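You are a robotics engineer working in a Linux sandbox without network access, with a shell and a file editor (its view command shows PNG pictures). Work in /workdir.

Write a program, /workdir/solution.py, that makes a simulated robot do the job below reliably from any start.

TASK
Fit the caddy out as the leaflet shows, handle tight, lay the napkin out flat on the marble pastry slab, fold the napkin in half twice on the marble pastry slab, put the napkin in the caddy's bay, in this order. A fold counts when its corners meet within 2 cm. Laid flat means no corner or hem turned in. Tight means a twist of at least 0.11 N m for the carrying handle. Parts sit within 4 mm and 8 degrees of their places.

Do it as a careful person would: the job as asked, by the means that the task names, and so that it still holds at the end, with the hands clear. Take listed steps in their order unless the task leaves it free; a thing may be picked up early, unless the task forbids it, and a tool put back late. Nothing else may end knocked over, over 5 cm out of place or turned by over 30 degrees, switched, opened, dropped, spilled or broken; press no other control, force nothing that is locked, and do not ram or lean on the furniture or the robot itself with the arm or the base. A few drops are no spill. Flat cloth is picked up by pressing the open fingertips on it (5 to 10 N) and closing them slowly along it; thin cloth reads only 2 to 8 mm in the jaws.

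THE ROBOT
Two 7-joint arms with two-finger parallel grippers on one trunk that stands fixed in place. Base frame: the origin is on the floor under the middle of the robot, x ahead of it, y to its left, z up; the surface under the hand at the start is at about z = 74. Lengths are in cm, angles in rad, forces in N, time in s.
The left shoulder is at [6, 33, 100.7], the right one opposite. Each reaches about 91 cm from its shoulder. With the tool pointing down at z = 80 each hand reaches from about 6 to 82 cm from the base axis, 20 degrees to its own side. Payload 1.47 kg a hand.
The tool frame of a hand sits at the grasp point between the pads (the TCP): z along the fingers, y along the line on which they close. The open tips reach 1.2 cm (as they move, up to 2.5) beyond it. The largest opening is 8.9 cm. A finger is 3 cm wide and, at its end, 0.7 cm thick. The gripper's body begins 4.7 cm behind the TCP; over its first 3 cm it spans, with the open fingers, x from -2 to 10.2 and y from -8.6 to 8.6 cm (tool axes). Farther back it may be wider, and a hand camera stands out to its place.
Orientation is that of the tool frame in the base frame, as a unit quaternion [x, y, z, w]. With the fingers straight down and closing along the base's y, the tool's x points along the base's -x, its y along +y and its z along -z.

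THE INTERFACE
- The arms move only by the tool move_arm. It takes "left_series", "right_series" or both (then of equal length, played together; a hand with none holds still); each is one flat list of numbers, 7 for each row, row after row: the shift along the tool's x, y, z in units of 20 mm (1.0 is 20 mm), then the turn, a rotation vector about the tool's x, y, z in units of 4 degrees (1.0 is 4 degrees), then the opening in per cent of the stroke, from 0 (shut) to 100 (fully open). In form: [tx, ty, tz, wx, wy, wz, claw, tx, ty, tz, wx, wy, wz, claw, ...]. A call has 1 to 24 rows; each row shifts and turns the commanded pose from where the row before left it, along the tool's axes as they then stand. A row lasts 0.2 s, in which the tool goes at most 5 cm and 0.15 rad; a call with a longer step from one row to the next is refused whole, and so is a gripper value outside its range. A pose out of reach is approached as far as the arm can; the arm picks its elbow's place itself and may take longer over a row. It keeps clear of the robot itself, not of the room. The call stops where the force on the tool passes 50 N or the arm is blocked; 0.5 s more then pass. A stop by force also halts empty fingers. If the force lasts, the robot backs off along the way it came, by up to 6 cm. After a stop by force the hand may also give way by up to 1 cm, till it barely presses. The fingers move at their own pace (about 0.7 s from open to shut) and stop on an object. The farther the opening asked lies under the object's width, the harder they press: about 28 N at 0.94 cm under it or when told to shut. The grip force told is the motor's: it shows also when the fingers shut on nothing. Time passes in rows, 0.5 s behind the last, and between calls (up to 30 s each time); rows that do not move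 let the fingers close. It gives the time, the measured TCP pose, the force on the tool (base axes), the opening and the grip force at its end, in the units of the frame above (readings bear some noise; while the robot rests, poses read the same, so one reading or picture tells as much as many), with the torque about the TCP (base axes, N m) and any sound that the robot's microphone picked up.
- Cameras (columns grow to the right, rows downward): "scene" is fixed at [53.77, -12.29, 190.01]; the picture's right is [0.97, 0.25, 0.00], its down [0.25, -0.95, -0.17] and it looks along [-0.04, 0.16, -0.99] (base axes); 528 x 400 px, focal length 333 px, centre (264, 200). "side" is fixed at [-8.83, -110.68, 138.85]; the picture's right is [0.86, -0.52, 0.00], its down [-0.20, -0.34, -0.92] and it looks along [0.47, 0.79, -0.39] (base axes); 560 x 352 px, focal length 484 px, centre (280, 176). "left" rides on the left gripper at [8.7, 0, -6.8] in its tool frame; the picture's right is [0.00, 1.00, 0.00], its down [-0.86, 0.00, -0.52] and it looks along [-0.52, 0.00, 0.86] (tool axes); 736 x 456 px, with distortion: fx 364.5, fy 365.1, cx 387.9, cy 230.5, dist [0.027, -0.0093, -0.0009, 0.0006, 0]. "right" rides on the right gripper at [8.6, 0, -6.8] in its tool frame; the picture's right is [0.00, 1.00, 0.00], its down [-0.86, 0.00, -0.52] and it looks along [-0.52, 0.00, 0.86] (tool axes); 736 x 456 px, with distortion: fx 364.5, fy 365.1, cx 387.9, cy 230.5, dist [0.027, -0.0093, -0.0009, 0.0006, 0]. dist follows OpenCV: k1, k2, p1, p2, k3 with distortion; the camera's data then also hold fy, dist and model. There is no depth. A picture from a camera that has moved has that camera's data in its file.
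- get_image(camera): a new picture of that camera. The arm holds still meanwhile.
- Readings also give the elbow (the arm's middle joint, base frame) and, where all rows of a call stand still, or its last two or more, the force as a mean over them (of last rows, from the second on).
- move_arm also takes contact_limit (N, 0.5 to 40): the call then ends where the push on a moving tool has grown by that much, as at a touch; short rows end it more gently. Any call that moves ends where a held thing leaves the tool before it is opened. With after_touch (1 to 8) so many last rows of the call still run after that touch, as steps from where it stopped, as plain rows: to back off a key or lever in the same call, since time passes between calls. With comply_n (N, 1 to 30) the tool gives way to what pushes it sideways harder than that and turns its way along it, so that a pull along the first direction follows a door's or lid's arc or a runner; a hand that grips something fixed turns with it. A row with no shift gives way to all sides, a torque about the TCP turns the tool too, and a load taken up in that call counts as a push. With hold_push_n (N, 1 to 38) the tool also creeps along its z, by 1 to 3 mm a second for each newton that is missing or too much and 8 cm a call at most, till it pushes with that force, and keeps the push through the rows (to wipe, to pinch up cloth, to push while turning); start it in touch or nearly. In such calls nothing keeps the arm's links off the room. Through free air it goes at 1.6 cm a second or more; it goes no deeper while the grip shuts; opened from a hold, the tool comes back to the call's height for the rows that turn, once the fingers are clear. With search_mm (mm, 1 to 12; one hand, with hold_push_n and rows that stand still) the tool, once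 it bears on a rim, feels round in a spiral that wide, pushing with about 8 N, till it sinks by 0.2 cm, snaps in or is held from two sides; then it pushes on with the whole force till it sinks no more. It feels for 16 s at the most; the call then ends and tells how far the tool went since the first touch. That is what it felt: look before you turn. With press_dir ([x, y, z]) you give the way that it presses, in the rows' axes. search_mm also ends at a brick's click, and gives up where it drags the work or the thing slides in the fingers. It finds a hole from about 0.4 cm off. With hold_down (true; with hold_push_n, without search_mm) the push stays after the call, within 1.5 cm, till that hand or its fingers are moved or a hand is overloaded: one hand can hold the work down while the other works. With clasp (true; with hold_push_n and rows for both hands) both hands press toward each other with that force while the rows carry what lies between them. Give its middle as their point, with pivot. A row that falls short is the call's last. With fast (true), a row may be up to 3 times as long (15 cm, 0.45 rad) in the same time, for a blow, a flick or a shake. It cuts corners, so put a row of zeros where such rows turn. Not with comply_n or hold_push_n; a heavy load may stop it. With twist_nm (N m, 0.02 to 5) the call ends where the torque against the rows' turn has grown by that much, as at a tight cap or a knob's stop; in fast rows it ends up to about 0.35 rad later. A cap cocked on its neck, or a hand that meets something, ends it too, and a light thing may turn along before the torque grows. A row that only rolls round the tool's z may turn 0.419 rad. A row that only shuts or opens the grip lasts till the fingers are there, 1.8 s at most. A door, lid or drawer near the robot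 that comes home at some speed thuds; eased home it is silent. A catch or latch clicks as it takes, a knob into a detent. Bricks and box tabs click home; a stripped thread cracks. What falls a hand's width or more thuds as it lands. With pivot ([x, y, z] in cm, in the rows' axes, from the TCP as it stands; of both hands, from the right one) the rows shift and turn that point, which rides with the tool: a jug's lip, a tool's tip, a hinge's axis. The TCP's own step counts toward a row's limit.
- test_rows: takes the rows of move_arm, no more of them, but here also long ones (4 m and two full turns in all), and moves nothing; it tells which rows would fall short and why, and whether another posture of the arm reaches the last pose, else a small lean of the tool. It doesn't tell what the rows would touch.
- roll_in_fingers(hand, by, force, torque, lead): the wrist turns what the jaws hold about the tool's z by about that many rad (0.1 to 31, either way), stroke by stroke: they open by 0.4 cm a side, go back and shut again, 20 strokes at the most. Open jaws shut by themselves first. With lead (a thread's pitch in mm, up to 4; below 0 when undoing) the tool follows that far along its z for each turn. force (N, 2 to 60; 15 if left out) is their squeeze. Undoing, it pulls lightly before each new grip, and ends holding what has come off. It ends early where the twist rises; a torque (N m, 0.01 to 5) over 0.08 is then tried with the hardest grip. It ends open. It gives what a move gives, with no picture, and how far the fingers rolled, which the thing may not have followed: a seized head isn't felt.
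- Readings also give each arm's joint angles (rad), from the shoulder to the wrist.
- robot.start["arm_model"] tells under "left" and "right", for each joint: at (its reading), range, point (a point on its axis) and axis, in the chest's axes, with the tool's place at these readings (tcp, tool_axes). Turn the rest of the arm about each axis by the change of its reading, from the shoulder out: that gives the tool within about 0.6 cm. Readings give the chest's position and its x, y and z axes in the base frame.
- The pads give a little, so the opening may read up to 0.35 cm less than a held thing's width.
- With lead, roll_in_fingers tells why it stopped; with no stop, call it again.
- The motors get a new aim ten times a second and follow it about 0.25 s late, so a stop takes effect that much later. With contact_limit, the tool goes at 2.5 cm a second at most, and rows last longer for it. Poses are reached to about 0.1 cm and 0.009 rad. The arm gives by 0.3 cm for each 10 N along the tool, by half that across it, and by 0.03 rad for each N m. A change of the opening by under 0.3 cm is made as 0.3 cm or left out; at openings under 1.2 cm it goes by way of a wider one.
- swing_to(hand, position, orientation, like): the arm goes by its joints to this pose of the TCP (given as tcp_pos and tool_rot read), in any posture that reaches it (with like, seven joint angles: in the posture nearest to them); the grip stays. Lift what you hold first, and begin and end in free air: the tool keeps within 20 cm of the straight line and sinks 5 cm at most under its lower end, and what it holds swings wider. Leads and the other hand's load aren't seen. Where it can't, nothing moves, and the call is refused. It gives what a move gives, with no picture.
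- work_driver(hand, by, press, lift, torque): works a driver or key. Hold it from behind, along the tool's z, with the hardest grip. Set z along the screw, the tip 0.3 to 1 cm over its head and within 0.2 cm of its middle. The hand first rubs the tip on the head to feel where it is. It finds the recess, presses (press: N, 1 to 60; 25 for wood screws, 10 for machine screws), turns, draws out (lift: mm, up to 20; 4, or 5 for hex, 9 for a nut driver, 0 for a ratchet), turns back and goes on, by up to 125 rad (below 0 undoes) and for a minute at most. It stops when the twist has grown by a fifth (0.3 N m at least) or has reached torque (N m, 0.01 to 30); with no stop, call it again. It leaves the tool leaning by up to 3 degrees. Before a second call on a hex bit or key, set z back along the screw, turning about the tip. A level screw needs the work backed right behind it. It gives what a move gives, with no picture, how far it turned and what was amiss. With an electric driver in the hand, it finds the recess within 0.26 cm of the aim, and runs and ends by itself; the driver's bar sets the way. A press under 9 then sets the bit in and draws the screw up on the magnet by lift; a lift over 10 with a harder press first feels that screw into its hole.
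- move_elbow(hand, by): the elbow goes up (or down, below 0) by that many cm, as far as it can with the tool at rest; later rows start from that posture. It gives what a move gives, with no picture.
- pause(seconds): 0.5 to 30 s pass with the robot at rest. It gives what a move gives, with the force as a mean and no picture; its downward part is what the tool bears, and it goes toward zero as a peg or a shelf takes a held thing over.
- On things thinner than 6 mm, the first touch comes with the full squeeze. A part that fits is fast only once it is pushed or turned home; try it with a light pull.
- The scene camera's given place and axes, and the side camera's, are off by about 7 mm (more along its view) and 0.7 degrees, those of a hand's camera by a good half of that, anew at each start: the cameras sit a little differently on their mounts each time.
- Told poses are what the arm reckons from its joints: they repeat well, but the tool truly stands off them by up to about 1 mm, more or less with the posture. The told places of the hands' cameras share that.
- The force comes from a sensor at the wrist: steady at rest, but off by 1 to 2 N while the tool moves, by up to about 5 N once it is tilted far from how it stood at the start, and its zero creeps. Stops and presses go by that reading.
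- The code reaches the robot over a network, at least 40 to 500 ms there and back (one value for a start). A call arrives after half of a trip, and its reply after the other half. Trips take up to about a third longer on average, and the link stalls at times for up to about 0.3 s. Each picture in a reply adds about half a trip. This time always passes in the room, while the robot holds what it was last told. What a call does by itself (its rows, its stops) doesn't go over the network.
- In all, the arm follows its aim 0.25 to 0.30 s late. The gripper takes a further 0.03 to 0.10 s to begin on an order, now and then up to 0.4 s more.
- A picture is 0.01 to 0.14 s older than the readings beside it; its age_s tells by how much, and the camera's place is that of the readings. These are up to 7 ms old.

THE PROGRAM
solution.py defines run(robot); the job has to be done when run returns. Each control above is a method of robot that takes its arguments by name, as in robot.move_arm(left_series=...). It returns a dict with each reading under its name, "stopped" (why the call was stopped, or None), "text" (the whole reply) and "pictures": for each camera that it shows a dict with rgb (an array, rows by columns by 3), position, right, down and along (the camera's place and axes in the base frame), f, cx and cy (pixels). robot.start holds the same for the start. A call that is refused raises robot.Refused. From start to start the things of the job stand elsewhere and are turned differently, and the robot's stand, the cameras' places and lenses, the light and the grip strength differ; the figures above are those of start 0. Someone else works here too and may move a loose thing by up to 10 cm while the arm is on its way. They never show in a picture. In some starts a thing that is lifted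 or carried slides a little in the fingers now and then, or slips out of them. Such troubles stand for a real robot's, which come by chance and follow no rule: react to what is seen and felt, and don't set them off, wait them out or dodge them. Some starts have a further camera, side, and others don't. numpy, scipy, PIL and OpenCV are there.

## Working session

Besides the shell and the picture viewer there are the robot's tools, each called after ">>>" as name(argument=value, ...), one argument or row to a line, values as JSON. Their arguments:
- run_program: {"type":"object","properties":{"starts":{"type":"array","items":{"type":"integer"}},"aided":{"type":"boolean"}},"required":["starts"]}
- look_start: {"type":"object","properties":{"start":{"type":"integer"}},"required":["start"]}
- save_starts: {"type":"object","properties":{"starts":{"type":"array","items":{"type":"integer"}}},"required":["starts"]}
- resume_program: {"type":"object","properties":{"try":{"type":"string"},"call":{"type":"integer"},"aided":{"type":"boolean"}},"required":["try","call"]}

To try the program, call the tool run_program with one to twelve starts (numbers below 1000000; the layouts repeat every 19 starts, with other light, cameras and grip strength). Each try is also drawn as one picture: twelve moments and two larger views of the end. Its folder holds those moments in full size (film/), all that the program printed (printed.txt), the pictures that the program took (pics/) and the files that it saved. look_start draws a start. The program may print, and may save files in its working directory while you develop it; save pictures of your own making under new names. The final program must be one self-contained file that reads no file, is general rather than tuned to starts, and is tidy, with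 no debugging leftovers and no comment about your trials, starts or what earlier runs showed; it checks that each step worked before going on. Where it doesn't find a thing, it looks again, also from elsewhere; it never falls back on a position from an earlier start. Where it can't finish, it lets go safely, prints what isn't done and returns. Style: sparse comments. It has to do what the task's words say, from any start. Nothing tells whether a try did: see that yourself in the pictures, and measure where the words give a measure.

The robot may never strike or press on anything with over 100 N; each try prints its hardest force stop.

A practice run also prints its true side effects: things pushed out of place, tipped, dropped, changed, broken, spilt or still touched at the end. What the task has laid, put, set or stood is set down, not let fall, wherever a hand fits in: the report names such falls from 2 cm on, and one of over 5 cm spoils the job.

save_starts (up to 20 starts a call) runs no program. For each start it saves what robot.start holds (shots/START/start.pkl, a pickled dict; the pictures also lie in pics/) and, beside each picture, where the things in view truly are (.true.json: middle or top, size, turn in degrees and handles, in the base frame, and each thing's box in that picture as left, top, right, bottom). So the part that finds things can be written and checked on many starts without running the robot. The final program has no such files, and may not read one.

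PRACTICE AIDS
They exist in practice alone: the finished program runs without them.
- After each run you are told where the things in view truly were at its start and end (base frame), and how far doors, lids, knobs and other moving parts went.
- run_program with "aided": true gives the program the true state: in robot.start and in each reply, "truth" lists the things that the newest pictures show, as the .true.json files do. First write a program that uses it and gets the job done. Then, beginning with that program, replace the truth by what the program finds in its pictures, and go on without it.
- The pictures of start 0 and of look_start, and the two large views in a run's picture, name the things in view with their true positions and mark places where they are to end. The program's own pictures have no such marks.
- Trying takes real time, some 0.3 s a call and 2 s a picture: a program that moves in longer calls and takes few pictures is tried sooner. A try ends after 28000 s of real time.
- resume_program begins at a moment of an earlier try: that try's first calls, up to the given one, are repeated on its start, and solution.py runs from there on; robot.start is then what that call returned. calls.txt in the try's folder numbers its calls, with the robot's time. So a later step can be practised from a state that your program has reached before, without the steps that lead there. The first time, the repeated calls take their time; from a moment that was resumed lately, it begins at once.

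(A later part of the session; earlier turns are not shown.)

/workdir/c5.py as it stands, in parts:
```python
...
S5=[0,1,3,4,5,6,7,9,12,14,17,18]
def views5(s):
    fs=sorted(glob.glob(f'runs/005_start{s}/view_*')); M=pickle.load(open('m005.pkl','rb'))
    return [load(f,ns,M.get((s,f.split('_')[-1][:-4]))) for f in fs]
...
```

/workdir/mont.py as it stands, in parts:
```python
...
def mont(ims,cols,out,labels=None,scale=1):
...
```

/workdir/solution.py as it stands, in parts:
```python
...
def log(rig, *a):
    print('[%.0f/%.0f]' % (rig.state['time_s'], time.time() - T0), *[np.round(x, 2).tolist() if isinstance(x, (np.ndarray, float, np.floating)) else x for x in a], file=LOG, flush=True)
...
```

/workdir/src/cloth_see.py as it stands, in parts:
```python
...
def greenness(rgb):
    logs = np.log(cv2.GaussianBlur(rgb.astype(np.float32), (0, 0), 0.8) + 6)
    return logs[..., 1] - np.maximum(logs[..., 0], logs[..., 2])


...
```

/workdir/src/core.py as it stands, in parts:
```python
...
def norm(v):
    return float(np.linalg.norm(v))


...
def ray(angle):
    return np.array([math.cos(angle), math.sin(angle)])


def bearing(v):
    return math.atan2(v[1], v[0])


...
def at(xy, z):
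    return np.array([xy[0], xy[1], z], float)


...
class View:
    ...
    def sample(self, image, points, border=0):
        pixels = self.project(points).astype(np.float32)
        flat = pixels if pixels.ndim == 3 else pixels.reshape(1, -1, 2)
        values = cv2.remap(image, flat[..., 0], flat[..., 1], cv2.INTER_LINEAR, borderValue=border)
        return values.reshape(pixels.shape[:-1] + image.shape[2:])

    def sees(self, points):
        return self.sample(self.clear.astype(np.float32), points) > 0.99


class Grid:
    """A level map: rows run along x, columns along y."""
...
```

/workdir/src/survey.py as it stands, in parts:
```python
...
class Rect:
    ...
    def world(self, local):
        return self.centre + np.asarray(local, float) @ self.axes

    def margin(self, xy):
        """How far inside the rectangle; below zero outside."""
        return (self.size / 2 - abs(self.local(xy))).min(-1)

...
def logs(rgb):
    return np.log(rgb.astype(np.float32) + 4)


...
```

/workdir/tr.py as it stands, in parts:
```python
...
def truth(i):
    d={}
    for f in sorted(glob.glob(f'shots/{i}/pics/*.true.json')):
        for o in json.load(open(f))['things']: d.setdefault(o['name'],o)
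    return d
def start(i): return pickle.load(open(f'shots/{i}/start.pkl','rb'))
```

```bash
cd /workdir && cat src/cloth_do.py src/dbg.py src/exp4.py; cat tr.py lv.py cl.py c5.py
```

```text
# ---------------------------------------------------------------- handling the napkin

PINCH = 45.0
GATHER = PINCH / 100 * STROKE / 2
FINGER = 1.5


def along_ridge(hand, tips, heading):
    return [(lean, heading) for lean in np.linspace(-0.36, 0.36, 7)]


class Lay:
    """A way to take the napkin up and draw it out again.

    Places are given in the frame of the hold: from the middle between the fingers, x the way of the draw.
    """

    def __init__(self, frame, span, outline, follow, margin):
        self.frame, self.outline, self.follow, self.margin = frame, np.array(outline, float), follow, margin
        self.points = np.array([(0, span / 2), (0, -span / 2)] if span else [(0, 0)], float)
        self.ridge = np.pi / 2 if span else 0.0
        self.length = -self.outline[:, 0].min()
        self.hang = np.linalg.norm(self.outline[:, None] - self.points, axis=-1).min(1).max()
        self.run = self.hang + 5.0


def frame_at(centre, angle):
    return Rect(centre, angle, (0, 0))


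class Napkin:
    def __init__(self, rig, room, slab):
        self.rig, self.room, self.slab = rig, room, slab
        self.centre = slab.centre

    def look(self):
        rig = self.rig
        for spot in (self.centre, self.slab.centre, self.slab.centre + (0, 25), self.slab.centre + (15, 0)):
            for _ in range(2):
                rig.move([{hand: (at(rig.pose(hand)[0], max(rig.pose(hand)[0][2], rig.table + 16)), None, 100)
                           for hand in HANDS},
                          {"right": rig.camera_over("right", spot - (2, 0), 47), "left": rest_pose(rig, "left")}])
                try:
                    cloth = Cloth(rig.look("right"), spot, rig.table + 0.2)
                except Failed:
                    break
                spot = self.centre = cloth.centre
                if cloth.whole:
                    return cloth
        raise Failed("the napkin could not be found")

    def leaning(self, hand, tips, heading):
        outward = self.rig.outward(hand, tips)
        return along_ridge(hand, tips, heading) + [(lean, outward) for lean in (0.2, 0.4, 0.6, 0.8, 1.0, 1.2)]

    def grips(self, lay, hold, frame, height):
        """Fingertips, heading and wrist angle of each hand when the hold stands at `frame`."""
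        grips = {}
        for hand, (point, side) in hold.items():
            before, tips = lay.frame.world(point), at(frame.world(point), self.rig.table + height)
            start = lay.frame.angle + lay.ridge + side
            spin = wrap(frame.angle - lay.frame.angle)
            outward = self.rig.outward(hand, before)
            wrist = wrap(start - outward) + spin - wrap(self.rig.outward(hand, tips) - outward)
            grips[hand] = tips, start + spin, wrist
        return grips

    def holds(self, lay):
        """The ways to share out the pinches among the hands, best first."""
        holds = []
        for hands in itertools.permutations(HANDS, len(lay.points)):
            for sides in itertools.product((0, np.pi), repeat=len(hands)):
                hold = dict(zip(hands, zip(lay.points, sides)))
                holds.append((self.room.postures(self.grips(lay, hold, lay.frame, 0), along_ridge)[0], hold))
        return sorted(holds, key=lambda hold: -hold[0])

    def ease(self, left, right):
        """How well the hands can take hold at two places, and then draw toward the robot."""
        rig = self.rig
        lay = Lay(frame_at((left + right) / 2, bearing(left - right) - np.pi / 2), norm(left - right), [(0, 0)], [], 0)
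        holds = [dict(zip(HANDS, zip(lay.points, sides))) for sides in ((0, np.pi), (np.pi, np.pi), (0, 0))]
        spin = abs(wrap(lay.frame.angle - np.mean([rig.outward(hand, left) for hand in HANDS])))
        return max(self.room.postures(self.grips(lay, hold, lay.frame, 0), along_ridge)[0]
                   for hold in holds) - 3 * max(spin - 0.9, 0) ** 2

    def plan(self, lay):
        """The hold and the place to draw to that leave most room, also for the step after."""
        holds = [(score, hold) for score, hold in self.holds(lay) if score > 0]
        middle = (lay.outline.min(0) + lay.outline.max(0)) / 2
        rim = np.concatenate([lay.outline, (lay.outline + np.roll(lay.outline, 1, 0)) / 2])
        swept = np.concatenate([rim, rim - (lay.run - lay.length, 0)])
        goals = []
        for angle, x, y in itertools.product(np.radians(np.arange(0, 360, 15)), *[np.arange(-12, 13, 3)] * 2):
            spin = abs(wrap(angle - lay.frame.angle))
            goal = frame_at(self.slab.centre + (x, y) - frame_at((0, 0), angle).world(middle), angle)
            margin = self.slab.margin(goal.world(lay.outline)).min() - lay.margin
            if holds and margin > 0 and (spin < 2.2 or len(lay.points) == 1):
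                free = self.room.distance(np.insert(goal.world(swept), 2, self.rig.table, 1)).min() - 1.5
                far = norm(goal.world(middle) - self.rig.shoulder["left"][:2])
                if free > 0:
                    goals.append((0.3 * min(margin, free, 2.0) - 0.2 * spin - 0.02 * far, goal))
        goals = sorted(goals, key=lambda goal: -goal[0])[:400]
        goals = [(merit + max([self.ease(*goal.world(ends)) for ends in lay.follow] or [AMPLE]), goal)
                 for merit, goal in goals]
        best = (-np.inf,)
        for merit, goal in sorted(goals, key=lambda goal: -goal[0]):
            if merit + 2 * AMPLE < best[0]:
                break
            start = frame_at(goal.world((-lay.run, 0)), goal.angle)
            for score, hold in holds:
                for frame, height, leans in ((goal, 0, along_ridge), (start, lay.hang + 2, self.leaning)):
                    if score > 0 and merit + 2 * score > best[0]:
                        score = min(score, self.room.postures(self.grips(lay, hold, frame, height), leans)[0])
                if score > 0 and merit + 2 * score > best[0]:
                    best = merit + 2 * score, lay, hold, goal
        return best

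    def station(self, lay, hold, frame, height, leans=None, grip=None):
        grips = self.grips(lay, hold, frame, height)
        axes = self.room.postures(grips, leans or self.leaning)[1]
        return {hand: (grips[hand][0] - TIP * axes[hand][:, 2], axes[hand], grip) for hand in hold}

    def glide(self, lay, hold, first, last, path):
        """Stations along (frame, height, share), the leans passing by that share from one station's to another's."""
        stations = []
        for frame, height, share in path:
            station = {}
            for hand, (tips, heading, _) in self.grips(lay, hold, frame, height).items():
                axes = turn((1 - share) * split(first[hand][1])[0] + share * split(last[hand][1])[0]) @ tool(heading)
                station[hand] = tips - TIP * axes[:, 2], axes
            stations.append(station)
        return stations

    def pinch(self, station):
        rig = self.rig

        def raised(by):
            return {hand: (position + by * UP, axes, PINCH) for hand, (position, axes, _) in station.items()}

        idle = {hand: rest_pose(rig, hand) for hand in HANDS if hand not in station}
        rig.move([raised(15) | idle, raised(3)])
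        rig.move([raised(0.4)], step=1.0, contact_limit=4)
        rig.play({hand: [[0] * 6 + [PINCH]] * 4 for hand in station}, hold_push_n=7)
        rig.play({hand: [[0] * 6 + [grip] for grip in (*np.linspace(PINCH, 0, 7), 0, 0)] for hand in station},
                 hold_push_n=7)
        rig.grip.update(dict.fromkeys(station, 0.0))
        log(rig, 'pinch', *[x for hand in station for x in (hand, rig.pose(hand)[0] - station[hand][0], rig.width(hand), rig.force(hand))])

    def holding(self, hold):
        return all(self.rig.width(hand) > 0.08 for hand in hold)

    def draw(self, lay, hold, goal):
        """Pinches the napkin, lifts it and draws it out on the slab."""
        rig = self.rig
        taken = self.station(lay, hold, lay.frame, 0, along_ridge)
        self.pinch(taken)
        if not self.holding(hold):
            return False
        start = frame_at(goal.world((-lay.run, 0)), goal.angle)
        top = lay.hang + 2
        hung, laid = self.station(lay, hold, start, top), self.station(lay, hold, goal, 0, along_ridge)
        spin, shift = wrap(goal.angle - lay.frame.angle), start.centre - lay.frame.centre
        rise = [(frame_at(lay.frame.centre + t * shift, lay.frame.angle + max(0, 1.5 * t - 0.5) * spin),
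                 top * min(1, 1.6 * t), t) for t in np.linspace(0, 1, 13)[1:]]
        rig.move(self.glide(lay, hold, taken, hung, rise))
        rig.call("pause", seconds=1.0)
        log(rig, 'hang', [rig.width(h) for h in hold], [norm(rig.pose(h)[0] - hung[h][0]) for h in hold])
        if not self.holding(hold):
            return False
        slope = [(lay.run, top), (lay.run - 9, top - 4.5), (3.0, 1.5), (0, 0.8)]
        runs = np.linspace(lay.run, 0, math.ceil(lay.run / 2) + 1)[1:]
        heights = np.interp(runs, *np.array(slope[::-1]).T)
        rig.move(self.glide(lay, hold, hung, laid, [(frame_at(goal.world((-run, 0)), goal.angle), height,
                                                     1 - run / lay.run) for run, height in zip(runs, heights)]))
        log(rig, 'laid', [rig.width(h) for h in hold], [norm(rig.pose(h)[0] - laid[h][0]) for h in hold])
        self.centre = goal.world(lay.outline.mean(0))
        self.release(lay, hold, goal, laid)
        return True

    def by_hem(self, hem):
        span = min(hem.length, SIDE) - 2 * FINGER
        frame = frame_at(hem.ends.mean(0) + (GATHER - 0.3) * hem.inward, bearing(-hem.inward))
        side = 1 if hem.corner[1] > hem.corner[0] else -1
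        near = side * (span / 2 + FINGER)
        far, front, back = near - side * SIDE, GATHER, GATHER - SIDE
        outline = [(front, near), (front, far), (back, far), (back, near)]
        if hem.length > SIDE - 3:
            middle, reach = (front + back) / 2, SIDE / 2 - FINGER
            follow = [[(middle, reach), (middle, -reach)], [(middle + reach, 0), (middle - reach, 0)]]
            return Lay(frame, span, outline, follow + [ends[::-1] for ends in follow], 2.0)
        beside = [(front - FINGER, near - side * GATHER), (back + FINGER, near - side * GATHER)]
        return Lay(frame, span, outline, [beside[::side]], -1.0)

    def by_tip(self, place, out):
        end = 2.5 - SIDE * math.sqrt(2)
        outline = [(2.5, 0), (end + 13, 13), (end, 0), (end + 13, -13)]
        follow = [[(end + 12, 9.5), (end + 2.5, 0)], [(end + 2.5, 0), (end + 12, -9.5)]]
        return Lay(frame_at(place - 2.0 * out, bearing(out)), 0, outline, follow, -3)

    def by_middle(self, shape, quarter):
        """Taking a flat shape up along its middle line, so that it is drawn out folded in half."""
        frame = frame_at(shape.centre, shape.angle + quarter * np.pi / 2)
        length, width = np.roll(shape.size, quarter) / 2
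        front, back = GATHER, GATHER - length
        outline = [(front, width), (front, -width), (back, -width), (back, width)]
        ends = [(front - FINGER, 0), (back + FINGER, 0)]
        return Lay(frame, 2 * (width - FINGER), outline, [ends, ends[::-1]] if width > 10 else [], 2.0)

    def choose(self, options):
        """The best of the (worth, lay) options that can be done, as (lay, hold, goal)."""
        best = (-np.inf,)
        for worth, lay in sorted(options, key=lambda option: -option[0]):
            if worth + 3 * AMPLE - 1 > best[0]:
                merit, *plan = self.plan(lay)
                best = max(best, (merit + worth, *plan), key=lambda choice: choice[0])
        return best[1:]

    def ways_to_spread(self, cloth):
        for hem in cloth.hems:
            if hem.length > 14:
                yield 0.5 * hem.length + 5 * sum(hem.corner), self.by_hem(hem)
            for end in (0, 1):
                if hem.corner[end]:
                    yield 4 + hem.corner[end], self.by_tip(hem.ends[end], unit((2 * end - 1) * hem.way - hem.inward))
        for likeness, place, out in cloth.tips():
            yield 3 * likeness + 0.3 * (norm(place - cloth.centre) - 20), self.by_tip(place, out)

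    def let_go(self):
        rig = self.rig
        if any(rig.grip[hand] < 5 for hand in HANDS):
            rig.move([{hand: (at(rig.pose(hand)[0], rig.table + 5),) for hand in HANDS if rig.grip[hand] < 5}])
        rig.move([{hand: (None, None, PINCH) for hand in HANDS} | {"rows": 3}])
import pickle, time
T0 = time.time(); LOG = open('log.txt', 'w')
def log(rig, *a):
    print('[%.0f/%.0f]' % (rig.state['time_s'], time.time() - T0), *[np.round(x, 2).tolist() if isinstance(x, (np.ndarray, float, np.floating)) else x for x in a], file=LOG, flush=True)
TRUTH = {}
NPIC = [0]
def picture(self, camera):
    reply = self.robot.get_image(camera=camera)
    picture = reply["pictures"][camera]
    for o in reply.get('truth') or []: TRUTH[o['name']] = o
    args = (camera, self.pose(camera), self.width(camera)) if camera in HANDS else ()
    NPIC[0] += 1
    pic = dict(picture); pic['rgb'] = cv2.imencode('.png', np.asarray(pic['rgb']))[1]
    pickle.dump(dict(picture=pic, args=args, mount=self.mount.get(camera), table=self.table, truth=reply.get('truth'), time=self.state['time_s']), open('view_%03d_%s.pkl' % (NPIC[0], camera), 'wb'))
    return picture
Rig.picture = picture
_call = Rig.call
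def call(self, name, **kw):
    try: return _call(self, name, **kw)
    finally:
        for line in self.state['text'].split('\n'):
            if 'out of reach' in line or 'sound' in line or 'clear of' in line or ('stop' in line and 'as was asked' not in line and 'so far' not in line): log(self, '  !', line[:200])
Rig.call = call
import random
def release(self, lay, hold, goal, laid):
    rig = self.rig; out = at(ray(goal.angle), 0)
    kind = random.choice('ABCD') if len(hold) == 2 else 'B'
    P = lambda d, z, g: {h: (laid[h][0] + d * out + z * UP, laid[h][1], g) for h in hold}
    if kind == 'A':      # press, open while moving outward
        rig.move([P(0, 0.1, 0)]); 
        rig.play(rig.rows([P(GATHER * t, 0, PINCH * t) for t in np.linspace(0, 1, 7)[1:]]), hold_push_n=3)
        rig.move([P(GATHER, 6, PINCH)], step=2)
    elif kind == 'B':    # just open and lift
        rig.move([P(0, 0.4, 0), P(0, 0.4, PINCH) | {'rows': 3}, P(0, 6, PINCH)], step=2)
    elif kind == 'C':    # press, open in place, wider
        rig.move([P(0, 0.1, 0)]); 
        rig.play(rig.rows([P(0, 0, 60 * t) for t in np.linspace(0, 1, 7)[1:]]), hold_push_n=3)
        rig.move([P(0, 6, 60)], step=2)
    elif kind == 'D':    # open a little higher up while moving on
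        rig.move([P(0, 2.0, 0), P(0, 2.0, 25) | {'rows': 3}, P(1.5, 6, 25)], step=2)
    log(rig, 'release', kind)
Napkin.release = release

def setup(robot):
    rig = Rig(robot)
    for o in robot.start['truth']: TRUTH[o['name']] = o
    slab = survey(rig); log(rig, 'survey', slab.centre, rig.table, fit_mounts.info, rig.mount['left'] * 10, rig.mount['right'] * 10)
    rig.go('right', rig.camera_over('right', slab.centre + (22, 28), 42, 0.5, 0.75)); rig.look('right')
    room = Room(rig)
    for name, top in (('table caddy', 87.0), ('caddy leaflet', 100.5)):
        T = TRUTH.get(name, dict(centre=slab.centre + (27, 35), yaw=-90, size=(42, 19.3))); r = Rect(T['centre'], np.radians(T['yaw']), T['size'][:2])
        if name == 'caddy leaflet':
            for k in range(3): room.boxes[k] = Rect(r.world((0, (k - 1) * 6.43)), r.angle, (42, 6.43)), 74 + (k + 1) * 8.85
        if name == 'table caddy':
            room.boxes['caddy'] = r, 76.8; room.boxes['parts'] = Rect(r.world((0, 11.3)), r.angle, (24, 4.5)), 86.5
    return rig, room, slab

def run(robot):
    rig, room, slab = setup(robot)
    nap = Napkin(rig, room, slab)
    for k in range(6):
        cloth = nap.look(); n = TRUTH['napkin']
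        log(rig, 'LOOK', NPIC[0], 'open', n['lies_open'], 'checks', len(cloth.checks), 'hems', [(round(h.length), h.corner) for h in cloth.hems])
        if k == 5: break
        t = time.process_time()
        plan = nap.choose(nap.ways_to_spread(cloth))
        if not plan: log(rig, 'no plan'); break
        lay, hold, goal = plan
        log(rig, ' lay', len(lay.points), lay.frame.centre, round(np.degrees(lay.frame.angle)), lay.points[0], list(hold), [s for p, s in hold.values()], goal.centre - slab.centre, round(np.degrees(goal.angle)), time.process_time() - t)
        if not nap.draw(*plan): nap.let_go()
import json,pickle,glob,numpy as np
def truth(i):
    d={}
    for f in sorted(glob.glob(f'shots/{i}/pics/*.true.json')):
        for o in json.load(open(f))['things']: d.setdefault(o['name'],o)
    return d
def start(i): return pickle.load(open(f'shots/{i}/start.pkl','rb'))
import sys,pickle,glob,cv2,numpy as np
sys.path.insert(0,'/workdir/src')
from mont import mont
def load(f,ns,mount=None):
    d=pickle.load(open(f,'rb')); p=d['picture']; p['rgb']=cv2.imdecode(p['rgb'],1)
    m=d['mount'] if mount is None else mount; v=ns['View'](p,*d['args'],mount=m[:6] if d['args'] else None); v.truth={o['name']:o for o in d['truth'] or []}; v.time=d['time']; v.file=f; v.table=d['table']
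    return v
def lib(*names):
    ns={}
    for n in names: exec(compile(open(f'/workdir/src/{n}.py').read(),n,'exec'),ns)
    return ns
def top(im): return np.ascontiguousarray(im[::-1,::-1,::-1] if im.ndim==3 else im[::-1,::-1])
def draw_cloth(c,v=None,crop=26,tips=True):
    im=c.rgb.copy(); im[~c.seen]//=2; g=c.grid
    P=lambda xy:tuple(int(round(t)) for t in g.cell(xy)[::-1])
    for p in c.outline: im[P(p)[1],P(p)[0]]=(255,255,0)
    for ce,a in c.checks: cv2.circle(im,P(ce),3,(255,255,255),-1)
    for h in c.hems: cv2.line(im,P(h.ends[0]),P(h.ends[1]),(255,0,255),2); cv2.circle(im,P(h.ends[0]),5,(0,0,255),[1,2,-1][int(2*h.corner[0])]); cv2.circle(im,P(h.ends[1]),5,(0,0,255),[1,2,-1][int(2*h.corner[1])])
    if v is not None and 'napkin' in v.truth:
        for q in v.truth['napkin']['own_corners']: cv2.circle(im,P(v.on_plane(v.project(q),g.z)),3,(255,0,0),-1)
    x,y=P(c.centre); n=int(crop/g.step); im=cv2.copyMakeBorder(im,n,n,n,n,0)[y:y+2*n,x:x+2*n]
    im=top(im)
    if tips:
        for sc,p,o in c.tips()[:3]:
            q=P(p); q=(n-(q[0]-x),n-(q[1]-y)); cv2.putText(im,'%.1f'%sc,q,0,0.5,(255,0,0),2); cv2.circle(im,q,2,(255,0,0),-1)
    return im
from lv import *
import re
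ns=lib('core','cloth_see'); globals().update(ns)
run=sys.argv[1]; ims=[];lab=[]; N=int(sys.argv[2])
for s in sys.argv[3:]:
    idx=[int(m) for m in re.findall(r'LOOK (\d+)',open(f'runs/{run}_start{s}/log.txt').read())]
    for j in range(N):
        if j>=len(idx): ims.append(np.zeros((10,10,3),np.uint8)); lab.append(''); continue
        v=load(glob.glob(f'runs/{run}_start{s}/view_{idx[j]:03d}*')[0],ns); c=Cloth(v,v.on_plane((388,170),74)[:2],v.table+.2); ims.append(draw_cloth(c,v,24)); lab.append(f'{s}/{idx[j]}')
mont(ims,N,'v/a.png',lab,min(1,1700/(384*N)))
from lv import *
ns=lib('core','cloth_see','survey'); globals().update(ns)
np.set_printoptions(precision=2,suppress=True,linewidth=220)
S5=[0,1,3,4,5,6,7,9,12,14,17,18]
def views5(s):
    fs=sorted(glob.glob(f'runs/005_start{s}/view_*')); M=pickle.load(open('m005.pkl','rb'))
    return [load(f,ns,M.get((s,f.split('_')[-1][:-4]))) for f in fs]
if __name__=='__main__':
    M={}
    for s in S5:
        vs=[load(f,ns) for f in sorted(glob.glob(f'runs/005_start{s}/view_*'))]
        for h in HANDS: M[s,h]=fit_mount([v for v in vs if v.hand==h]); print(s,h,M[s,h]*[1,1,1,57,57,57],np.array(fit_mount.info))
    pickle.dump(M,open('m005.pkl','wb'))
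```

```bash
cd /workdir && cat mont.py && python3 -c "
from tr import *
import json
t=truth(0)
for k,v in t.items(): print(k, json.dumps({a:b for a,b in v.items() if a not in ('name',)})[:600])
print(start(0).keys())
"; ls shots runs; cat runs/007_start8/log.txt | head -60
```

```text
import sys,cv2,numpy as np
def mont(ims,cols,out,labels=None,scale=1):
    h=max(i.shape[0] for i in ims); w=max(i.shape[1] for i in ims)
    rows=(len(ims)+cols-1)//cols
    M=np.zeros((rows*h,cols*w,3),np.uint8)
    for k,i in enumerate(ims):
        if i.ndim==2: i=cv2.cvtColor(i,cv2.COLOR_GRAY2BGR)
        r,c=divmod(k,cols); M[r*h:r*h+i.shape[0],c*w:c*w+i.shape[1]]=i
        if labels: cv2.putText(M,str(labels[k]),(c*w+4,r*h+18),0,0.6,(0,255,255),2)
    if scale!=1: M=cv2.resize(M,None,fx=scale,fy=scale,interpolation=cv2.INTER_AREA if scale<1 else cv2.INTER_CUBIC)
    cv2.imwrite(out,M)
if __name__=='__main__':
    out=sys.argv[1]; cols=int(sys.argv[2]); sc=float(sys.argv[3]); fs=sys.argv[4:]
    mont([cv2.imread(f) for f in fs],cols,out,[f.split('/')[-1][:-4] if len(fs)>1 else '' for f in fs],sc)
table caddy {"centre": [49.7, 17.4, 75.9], "size": [26.0, 28.4, 1.8], "yaw": -173.0, "tilt": 0, "foot_top_z": [75.0, 76.8], "box": [152, 64, 444, 297]}
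salt shaker {"centre": [47.1, 45.4, 78.3], "size": [3.4, 3.4, 6.6], "yaw": 26.0, "tilt": 0, "foot_top_z": [75.0, 81.6], "box": [543, 163, 598, 214]}
pepper shaker {"centre": [29.7, 27.0, 78.3], "size": [3.4, 3.4, 6.6], "yaw": -6.0, "tilt": 0, "foot_top_z": [75.0, 81.6], "box": [386, -9, 428, 24]}
toothpick holder {"centre": [54.3, 36.6, 78.1], "size": [2.8, 2.8, 6.2], "yaw": -55.0, "tilt": 0, "foot_top_z": [75.0, 81.2], "box": [463, 220, 494, 265]}
mustard pot {"centre": [40.3, 42.1, 77.1], "size": [4.4, 4.4, 4.2], "yaw": 21.0, "tilt": 0, "foot_top_z": [75.0, 79.2], "box": [521, 96, 582, 151]}
mustard pot lid {"centre": [48.0, 36.5, 76.3], "size": [4.4, 4.4, 2.7], "yaw": -90.0, "tilt": 0, "foot_top_z": [75.0, 77.7], "box": [462, 168, 501, 204]}
carrying handle {"centre": [54.0, 42.7, 81.1], "size": [2.6, 2.6, 10.6], "yaw": -90.0, "tilt": 0, "foot_top_z": [75.8, 86.4], "box": [520, 228, 570, 293]}
napkin {"centre": [59.7, -26.4, 75.8], "corners": [[50.3, -26.6, 77.3], [59.6, -38.3, 74.7], [74.9, -27.7, 74.1], [63.6, -12.3, 74.1]], "top_z": 80.5, "own_corners": [[60.0, -35.2, 74.1], [51.9, -27.5, 74.2], [65.6, -15.0, 74.1], [74.9, -27.7, 74.1]], "lies_open": 0.31, "box": [-2, 239, 120, 336]}
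marble pastry slab {"top": [49.5, -19.5, 74.0], "size": [45.0, 47.0], "yaw": 90.0}
caddy's bay {"top": [49.3, 20.3, 75.6], "size": [24.4, 21.0], "yaw": -173.0}
small maple board {"centre": [43.5, 25.5, 74.5], "size": [42.0, 30.0, 1.0], "yaw": -90.0, "tilt": 0, "foot_top_z": [74.0, 75.0], "box": [158, -11, 620, 255]}
handle block {"centre": [54.0, 42.7, 75.8], "size": [4.4, 4.4, 1.6], "yaw": -90.0, "tilt": 0, "foot_top_z": [75.0, 76.6], "box": [502, 212, 548, 248]}
dict_keys(['stopped', 'text', 'time_s', 'left_tcp_pos', 'left_tool_rot', 'left_ft_force', 'left_wrist_torque', 'left_gripper_width', 'left_grip_force', 'left_joint angles', 'left_elbow', 'right_tcp_pos', 'right_tool_rot', 'right_ft_force', 'right_wrist_torque', 'right_gripper_width', 'right_grip_force', 'right_joint angles', 'right_elbow', 'chest position', 'chest axes', 'pictures', 'arm_model'])
runs:
002_start1
003_start20
004_start10
004_start12
004_start2
004_start3
004_start4
004_start6
005_start0
005_start1
005_start12
005_start14
005_start17
005_start18
005_start3
005_start4
005_start5
005_start6
005_start7
005_start9
006_start3
007_start0
007_start10
007_start11
007_start13
007_start15
007_start16
007_start17
007_start2
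007_start3
007_start5
007_start8
007_start9

shots:
0
1
10
11
12
13
14
15
16
17
18
2
3
4
5
6
7
8
9
[41/67]   ! left hand out of reach, approached as far as the arm can: row 14 (row 14: the arm is stretched; short by 0.8 cm and 0.07 rad)
[47/79] survey [54.5, -24.5] 74.12 ({'left': 1221, 'right': 1297}, np.float64(0.10296619489668046)) [5.97, 2.7, -12.41, -0.02, -0.03, 0.02, 0.07, 5.68, 0.71, -0.0] [-0.05, 1.88, -9.23, 0.02, 0.02, 0.07, 0.11, -5.87, 16.88, 0.0]
[62/109] LOOK 10 open 0.31 checks 6 hems [(16, [1.0, 0.0]), (10, [0.0, 1.0]), (11, [1.0, 0.0]), (14, [0.0, 1.0])]
[62/114]  lay 1 [67.28, -24.28] 153 [0.0, 0.0] ['right'] [0] [10.21, 15.36] 30 4.33
[80/220] pinch right [0.33, 0.17, 0.43] 0.39 [0.94, 0.78, 7.34]
[87/324] hang [0.29] [0.15787576656725139]
[93/383] laid [0.29] [1.2499309229270805]
[95/408] release B
[104/425] LOOK 12 open 0.28 checks 11 hems [(18, [0.0, 1.0]), (11, [1.0, 0.0])]
[104/425]  lay 2 [48.89, -16.25] 171 [0.0, 7.33] ['right', 'left'] [3.141592653589793, 3.141592653589793] [-12.17, 19.0] 90 0.87
[116/486] pinch right [0.18, 0.25, 0.31] 0.21 [-0.47, 0.12, 6.99] left [0.3, -0.17, 0.16] 0.21 [0.98, -0.12, 7.33]
[124/545] hang [0.21, 0.21] [0.28819250573815647, 0.5402332205274201]
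[128/580] laid [0.21, 0.21] [1.0179943765836965, 1.0730875670474873]
[131/594] release B
[137/603] LOOK 13 open 0.51 checks 22 hems [(21, [1.0, 0.0]), (16, [0.0, 1.0]), (19, [0.0, 1.0]), (5, [1.0, 0.0]), (8, [0.0, 1.0]), (14, [1.0, 0.0])]
[137/604]  lay 2 [35.08, -14.75] 180 [0.0, 9.0] ['right', 'left'] [0, 0] [-13.51, -2.6] 210 0.55
[155/671] pinch right [0.22, 0.09, 0.17] 0.47 [0.57, -0.79, 7.2] left [0.16, -0.11, 0.01] 0.21 [0.48, 0.25, 7.11]
[161/710] hang [0.21, 0.21] [0.40705529715859085, 0.6323369991602493]
[166/738] laid [0.21, 0.21] [1.0856233989361954, 0.7784674785454578]
[169/748] release D
[175/757] LOOK 14 open 0.65 checks 31 hems [(27, [0.0, 1.0]), (4, [1.0, 0.0]), (31, [1.0, 1.0]), (28, [1.0, 0.0]), (16, [0.0, 1.0]), (11, [0.0, 1.0]), (4, [1.0, 0.0])]
[175/757]  lay 2 [48.28, -14.11] 113 [0.0, 13.5] ['right', 'left'] [3.141592653589793, 0] [-16.0, 3.0] 180 0.75
[193/808] pinch right [0.21, 0.08, -0.0] 0.0 [-0.02, 0.24, 6.9] left [0.08, -0.13, 0.03] 0.21 [-0.68, 0.13, 7.07]
[204/831] LOOK 15 open 0.67 checks 31 hems [(19, [0.5, 0.0]), (31, [1.0, 0.5]), (15, [0.0, 1.0]), (9, [0.0, 0.0])]
[204/832]  lay 2 [48.66, -12.92] 114 [0.0, 13.5] ['right', 'left'] [3.141592653589793, 3.141592653589793] [-16.0, 3.0] 180 0.73
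[219/871] pinch right [0.13, 0.11, 0.01] 0.21 [-0.45, -0.01, 7.15] left [0.35, 0.01, 0.5] 0.21 [-1.06, 1.15, 7.35]
[226/899] hang [0.21, 0.21] [0.30567514778859517, 0.6294316245342353]
[230/917] laid [0.21, 0.21] [0.863045648907681, 0.8693923876150397]
[233/925] release D
[238/933] LOOK 16 open 0.9 checks 51 hems [(31, [1.0, 1.0]), (31, [1.0, 1.0]), (17, [0.0, 1.0]), (24, [1.0, 0.0])]
```

View /workdir/start0/pics/000_scene.png

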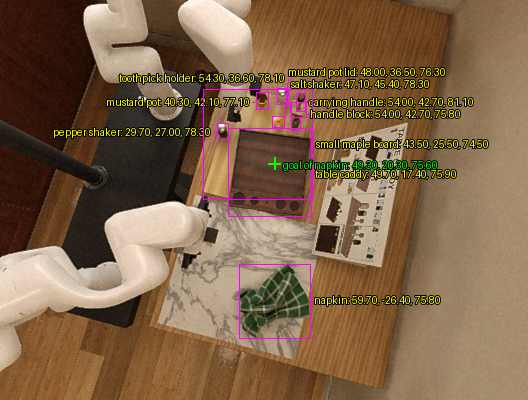

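View /workdir/start0/pics/000_side.png

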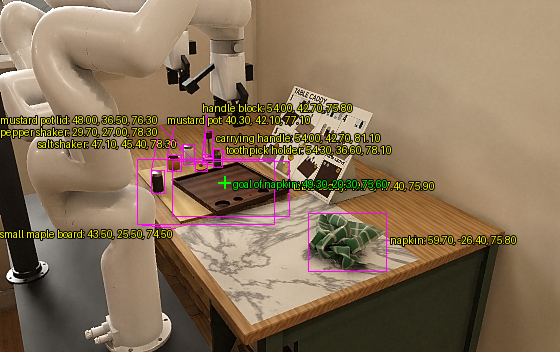

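```bash
cd /workdir && python3 -c "
from c5 import *
ims=[];lab=[]
for s in (0,6,7):
    v=views5(s)
    for i in (7,9): ims.append(v[i].rgb[...,::-1]); lab.append(f'{s}/{i}')
mont(ims,2,'v/a.png',lab)
"; python3 -c "
from tr import *
for i in range(19):
    t=truth(i); c=t['table caddy']; print(i,'caddy',c['centre'][:2],c['yaw'],'slab',t['marble pastry slab']['top'][:2],'board',t['small maple board']['centre'][:2],t['small maple board']['yaw'],'leaf',(t.get('caddy leaflet') or {}).get('centre'),(t.get('caddy leaflet') or {}).get('yaw'))
"
```

```text
0 caddy [49.7, 17.4] -173.0 slab [49.5, -19.5] board [43.5, 25.5] -90.0 leaf None None
1 caddy [45.3, 9.7] 100.0 slab [49.5, -24.5] board [42.4, 20.6] -94.0 leaf [78.8, 20.1, 87.3] -83.0
2 caddy [38.6, 17.5] -87.0 slab [44.5, -19.5] board [38.2, 25.0] -87.0 leaf [73.3, 16.3, 87.3] -105.0
3 caddy [44.6, 7.5] -173.0 slab [54.5, -29.5] board [47.1, 16.4] -89.0 leaf None None
4 caddy [51.3, 6.5] 1.0 slab [54.5, -29.5] board [50.6, 17.8] -83.0 leaf None None
5 caddy [55.6, 19.9] -91.0 slab [59.5, -19.5] board [53.5, 25.5] -90.0 leaf None None
6 caddy [39.5, 20.5] -86.0 slab [44.5, -19.5] board [39.0, 28.0] -86.0 leaf [70.1, 19.2, 87.3] -93.0
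7 caddy [47.2, 14.4] -84.0 slab [49.5, -24.5] board [46.4, 21.8] -84.0 leaf [78.4, 22.2, 87.3] -91.0
8 caddy [48.4, 14.5] -90.0 slab [54.5, -24.5] board [48.4, 22.0] -90.0 leaf [78.2, 26.8, 87.3] -84.0
9 caddy [35.1, 9.3] 0.0 slab [44.5, -24.5] board [36.3, 21.6] -92.0 leaf [69.4, 9.3, 87.3] -88.0
10 caddy [44.9, 5.1] 20.0 slab [49.5, -29.5] board [45.4, 18.3] -86.0 leaf None None
11 caddy [48.3, 10.1] -94.0 slab [54.5, -29.5] board [48.8, 17.5] -94.0 leaf None None
12 caddy [40.6, 22.9] -80.0 slab [44.5, -14.5] board [39.3, 30.2] -80.0 leaf [74.6, 29.6, 87.3] -76.0
13 caddy [38.2, 18.2] -92.0 slab [44.5, -19.5] board [38.4, 25.7] -92.0 leaf None None
14 caddy [38.6, 19.2] 13.0 slab [44.5, -14.5] board [38.5, 30.5] -90.0 leaf [67.1, 25.3, 87.3] -92.0
15 caddy [53.6, 9.5] 94.0 slab [59.5, -24.5] board [53.8, 21.3] -89.0 leaf [83.3, 23.7, 87.3] -96.0
16 caddy [40.4, 9.4] -81.0 slab [44.5, -29.5] board [39.2, 16.8] -81.0 leaf [72.5, 6.1, 87.3] -94.0Traceback (most recent call last):
  File "<string>", line 4, in <module>
    t=truth(i); c=t['table caddy']; print(i,'caddy',c['centre'][:2],c['yaw'],'slab',t['marble pastry slab']['top'][:2],'board',t['small maple board']['centre'][:2],t['small maple board']['yaw'],'leaf',(t.get('caddy leaflet') or {}).get('centre'),(t.get('caddy leaflet') or {}).get('yaw'))
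                                                                                                                               ~^^^^^^^^^^^^^^^^^^^^^
KeyError: 'small maple board'
```

View /workdir/v/a.png

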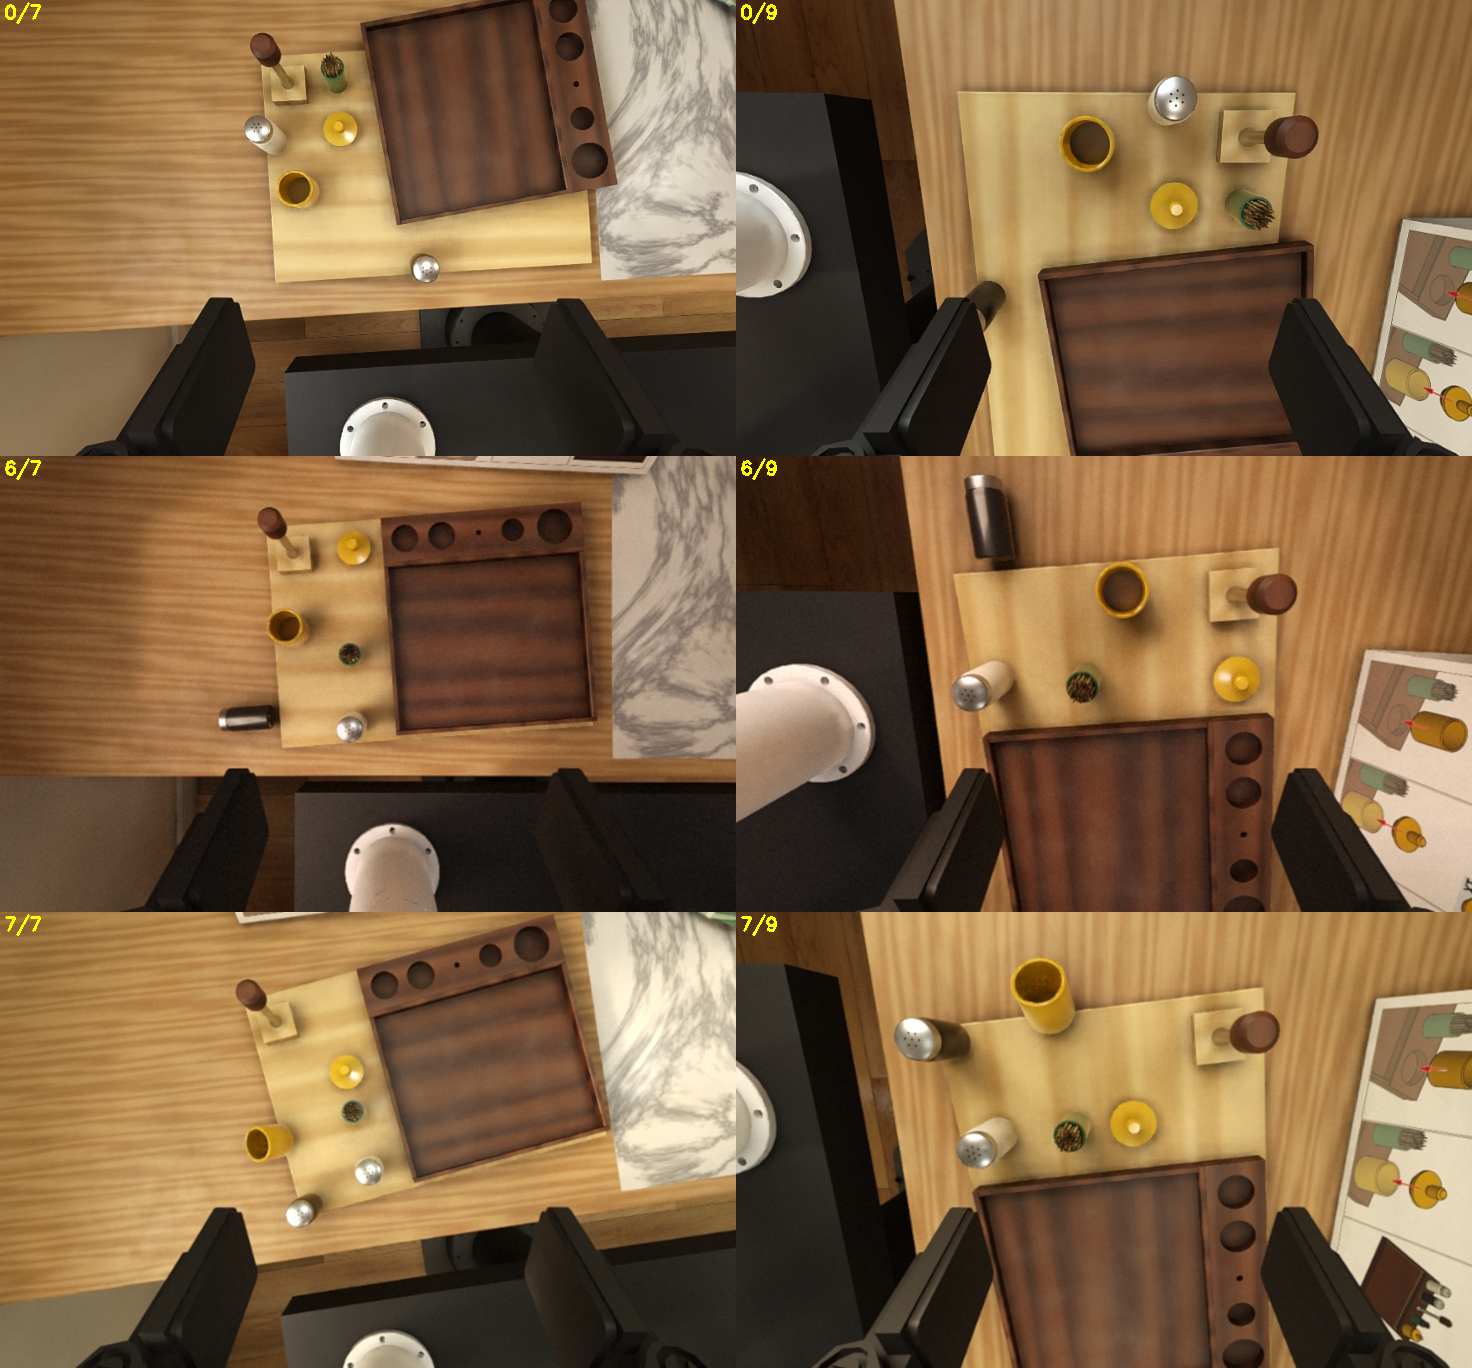

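```bash
cd /workdir && cat > col.py <<'E'
from c5 import *
import matplotlib
E
python3 -c "import matplotlib" ; cat > col.py <<'E'
from c5 import *
from tr import truth
names={'salt':'salt shaker','pepper':'pepper shaker','picks':'toothpick holder','pot':'mustard pot','lid':'mustard pot lid','handle':'carrying handle'}
D={}
for s in S5:
    vs=views5(s); T={}
    for v in vs[::-1]:
        for k,o in v.truth.items(): T.setdefault(k,o)
    sl=T['marble pastry slab']['top']; g=Grid(sl,20,0.25,74)
    W=[]
    for v in vs:
        if v.hand!='left': continue
        rgb=v.sample(v.rgb,g.points); ok=v.sees(g.points)&(greenness(rgb)<0.05)
        if ok.sum()>3000:
            px=rgb[ok].astype(float); br=px[px[:,1]>np.percentile(px[:,1],60)]; W.append(np.median(br,0))
    print(s,np.array(W).astype(int).tolist()); w=np.log(np.median(W,0)+4)
    for i in (7,9,10):
        v=vs[i]; L=logs(cv2.GaussianBlur(v.rgb,(0,0),0.8))-w; F=np.stack([L[...,0]-L[...,1],L[...,2]-L[...,1],L[...,1]],-1).astype(np.float32)
        def add(k,pts):
            ok=v.sees(pts)
            if ok.any(): D.setdefault(k,[]).append(v.sample(F,pts)[ok])
        for k,n in names.items():
            o=T[n]
            if o['tilt']>5: continue
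            foot=at(o['centre'],o['foot_top_z'][0]); b=bearing(v.origin-foot); d=norm((v.origin-foot)[:2])
            side=lambda r,z0,z1:np.array([foot+at(r*ray(b+a),z) for a in np.linspace(-1,1,7) for z in np.linspace(z0,z1,5)])
            topf=lambda r0,r1,z:np.array([foot+at(r*ray(a),z) for a in np.linspace(0,6,12) for r in np.linspace(r0,r1,3)])
            if k in('salt','pepper'):
                add('cap',topf(0.3,1.3,6.55))
                if d>10: add(k,side(1.7,1,4.5))
            if k=='picks':
                add('sticks',topf(0.1,0.8,6))
                if d>10: add(k,side(1.4,1,4))
            if k=='pot':
                add('potin',topf(0.1,1.5,4.2))
                if d>10: add(k,side(2.2,1,3.5))
            if k=='lid': add(k,topf(1.3,1.9,1))
            if k=='handle': add(k,topf(0.1,0.9,10.6))
        c=T['table caddy']; r=Rect(c['centre'],np.radians(c['yaw']),(26,28.4)); add('walnut',np.insert(r.world(np.random.uniform(-9,6,(60,2))),2,75.6,1))
        if 'small maple board' in T:
            c=T['small maple board']; b=Rect(c['centre'],np.radians(c['yaw']),(42,30)); p=b.world(np.random.uniform(-1,1,(400,2))*(20,14)); p=p[(r.margin(p)<-2)&np.all([np.linalg.norm(p-T[n]['centre'][:2],axis=1)>5 for n in names.values()],0)]; add('maple',np.insert(p,2,75,1))
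            p=b.world(np.random.uniform(-1,1,(50,2))*(3,10)+(-29,0)); add('oak',np.insert(p,2,74,1))
im=np.full((900,1800,3),255,np.uint8); cols=dict(cap=(128,128,128),salt=(255,0,255),pepper=(0,0,0),picks=(0,160,0),sticks=(0,255,0),pot=(0,200,255),potin=(255,200,0),lid=(0,140,255),handle=(0,0,255),walnut=(0,0,100),maple=(255,0,0),oak=(150,100,0))
for j,(k,v) in enumerate(D.items()):
    x=np.concatenate(v); print(k,len(x),np.percentile(x,[10,50,90],0).T.round(2).tolist())
    for p in x[np.random.permutation(len(x))[:500]]:
        cv2.circle(im,(int(400+p[0]*500),int(150-p[1]*300)),1,cols[k],-1); cv2.circle(im,(int(1650+p[2]*220),int(150-p[1]*300)),1,cols[k],-1)
    cv2.putText(im,k,(10,30+25*j),0,0.7,cols[k],2)
cv2.imwrite('v/a.png',im)
E
python3 col.py
```

```text
0 [[200, 191, 173], [186, 177, 161], [203, 192, 172], [214, 204, 185], [185, 176, 158]]
1 [[239, 225, 201], [241, 226, 203], [231, 217, 194], [243, 228, 204], [213, 199, 178]]
3 [[245, 227, 208], [244, 226, 209], [221, 204, 187], [246, 229, 212], [210, 194, 178]]
4 [[203, 193, 180], [234, 224, 210], [222, 212, 200], [210, 200, 188]]
5 [[193, 180, 169], [204, 190, 178], [174, 162, 151], [195, 182, 170]]
6 [[207, 183, 159], [212, 188, 165], [192, 170, 149], [184, 162, 141]]
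7 [[238, 223, 194], [255, 254, 226], [255, 253, 223], [252, 238, 208]]
9 [[194, 183, 168], [207, 196, 182], [216, 205, 190], [207, 196, 182]]
12 [[230, 221, 203], [232, 223, 205], [226, 217, 199], [250, 241, 222]]
14 [[183, 177, 166], [201, 194, 183], [200, 193, 182], [184, 177, 166]]
17 [[233, 220, 209], [236, 224, 214], [235, 222, 212], [219, 207, 198], [223, 211, 203]]
18 [[213, 203, 195], [216, 208, 202], [204, 195, 188], [228, 218, 209], [224, 213, 203]]
cap 2379 [[-0.04, 0.01, 0.07], [-0.1, -0.0, 0.06], [-0.67, -0.29, 0.12]]
salt 804 [[0.06, 0.11, 0.16], [-0.33, -0.22, -0.13], [-0.63, -0.34, -0.14]]
sticks 1296 [[0.1, 0.23, 0.32], [-0.65, -0.49, -0.29], [-1.78, -1.43, -0.94]]
picks 315 [[-0.05, 0.07, 0.14], [-0.61, -0.53, -0.38], [-0.87, -0.65, -0.47]]
potin 1080 [[0.25, 0.36, 0.49], [-2.31, -1.19, -0.4], [-1.66, -1.25, -0.98]]
pot 595 [[0.17, 0.22, 0.27], [-0.86, -0.6, -0.45], [-0.62, -0.43, -0.26]]
lid 1296 [[0.12, 0.19, 0.23], [-1.44, -1.09, -0.46], [-0.42, -0.25, -0.06]]
handle 1296 [[0.33, 0.38, 0.43], [-0.38, -0.27, -0.21], [-1.34, -1.04, -0.79]]
walnut 1399 [[0.23, 0.31, 0.39], [-0.24, -0.17, -0.11], [-1.24, -1.05, -0.88]]
maple 1373 [[0.08, 0.11, 0.17], [-0.39, -0.31, -0.25], [-0.34, -0.15, 0.02]]
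oak 1505 [[0.16, 0.2, 0.26], [-0.4, -0.32, -0.23], [-0.67, -0.37, -0.19]]
pepper 946 [[0.17, 0.24, 0.29], [-0.55, -0.46, -0.36], [-1.54, -1.19, -0.69]]Traceback (most recent call last):
  File "<string>", line 1, in <module>
    import matplotlib
ModuleNotFoundError: No module named 'matplotlib'
```

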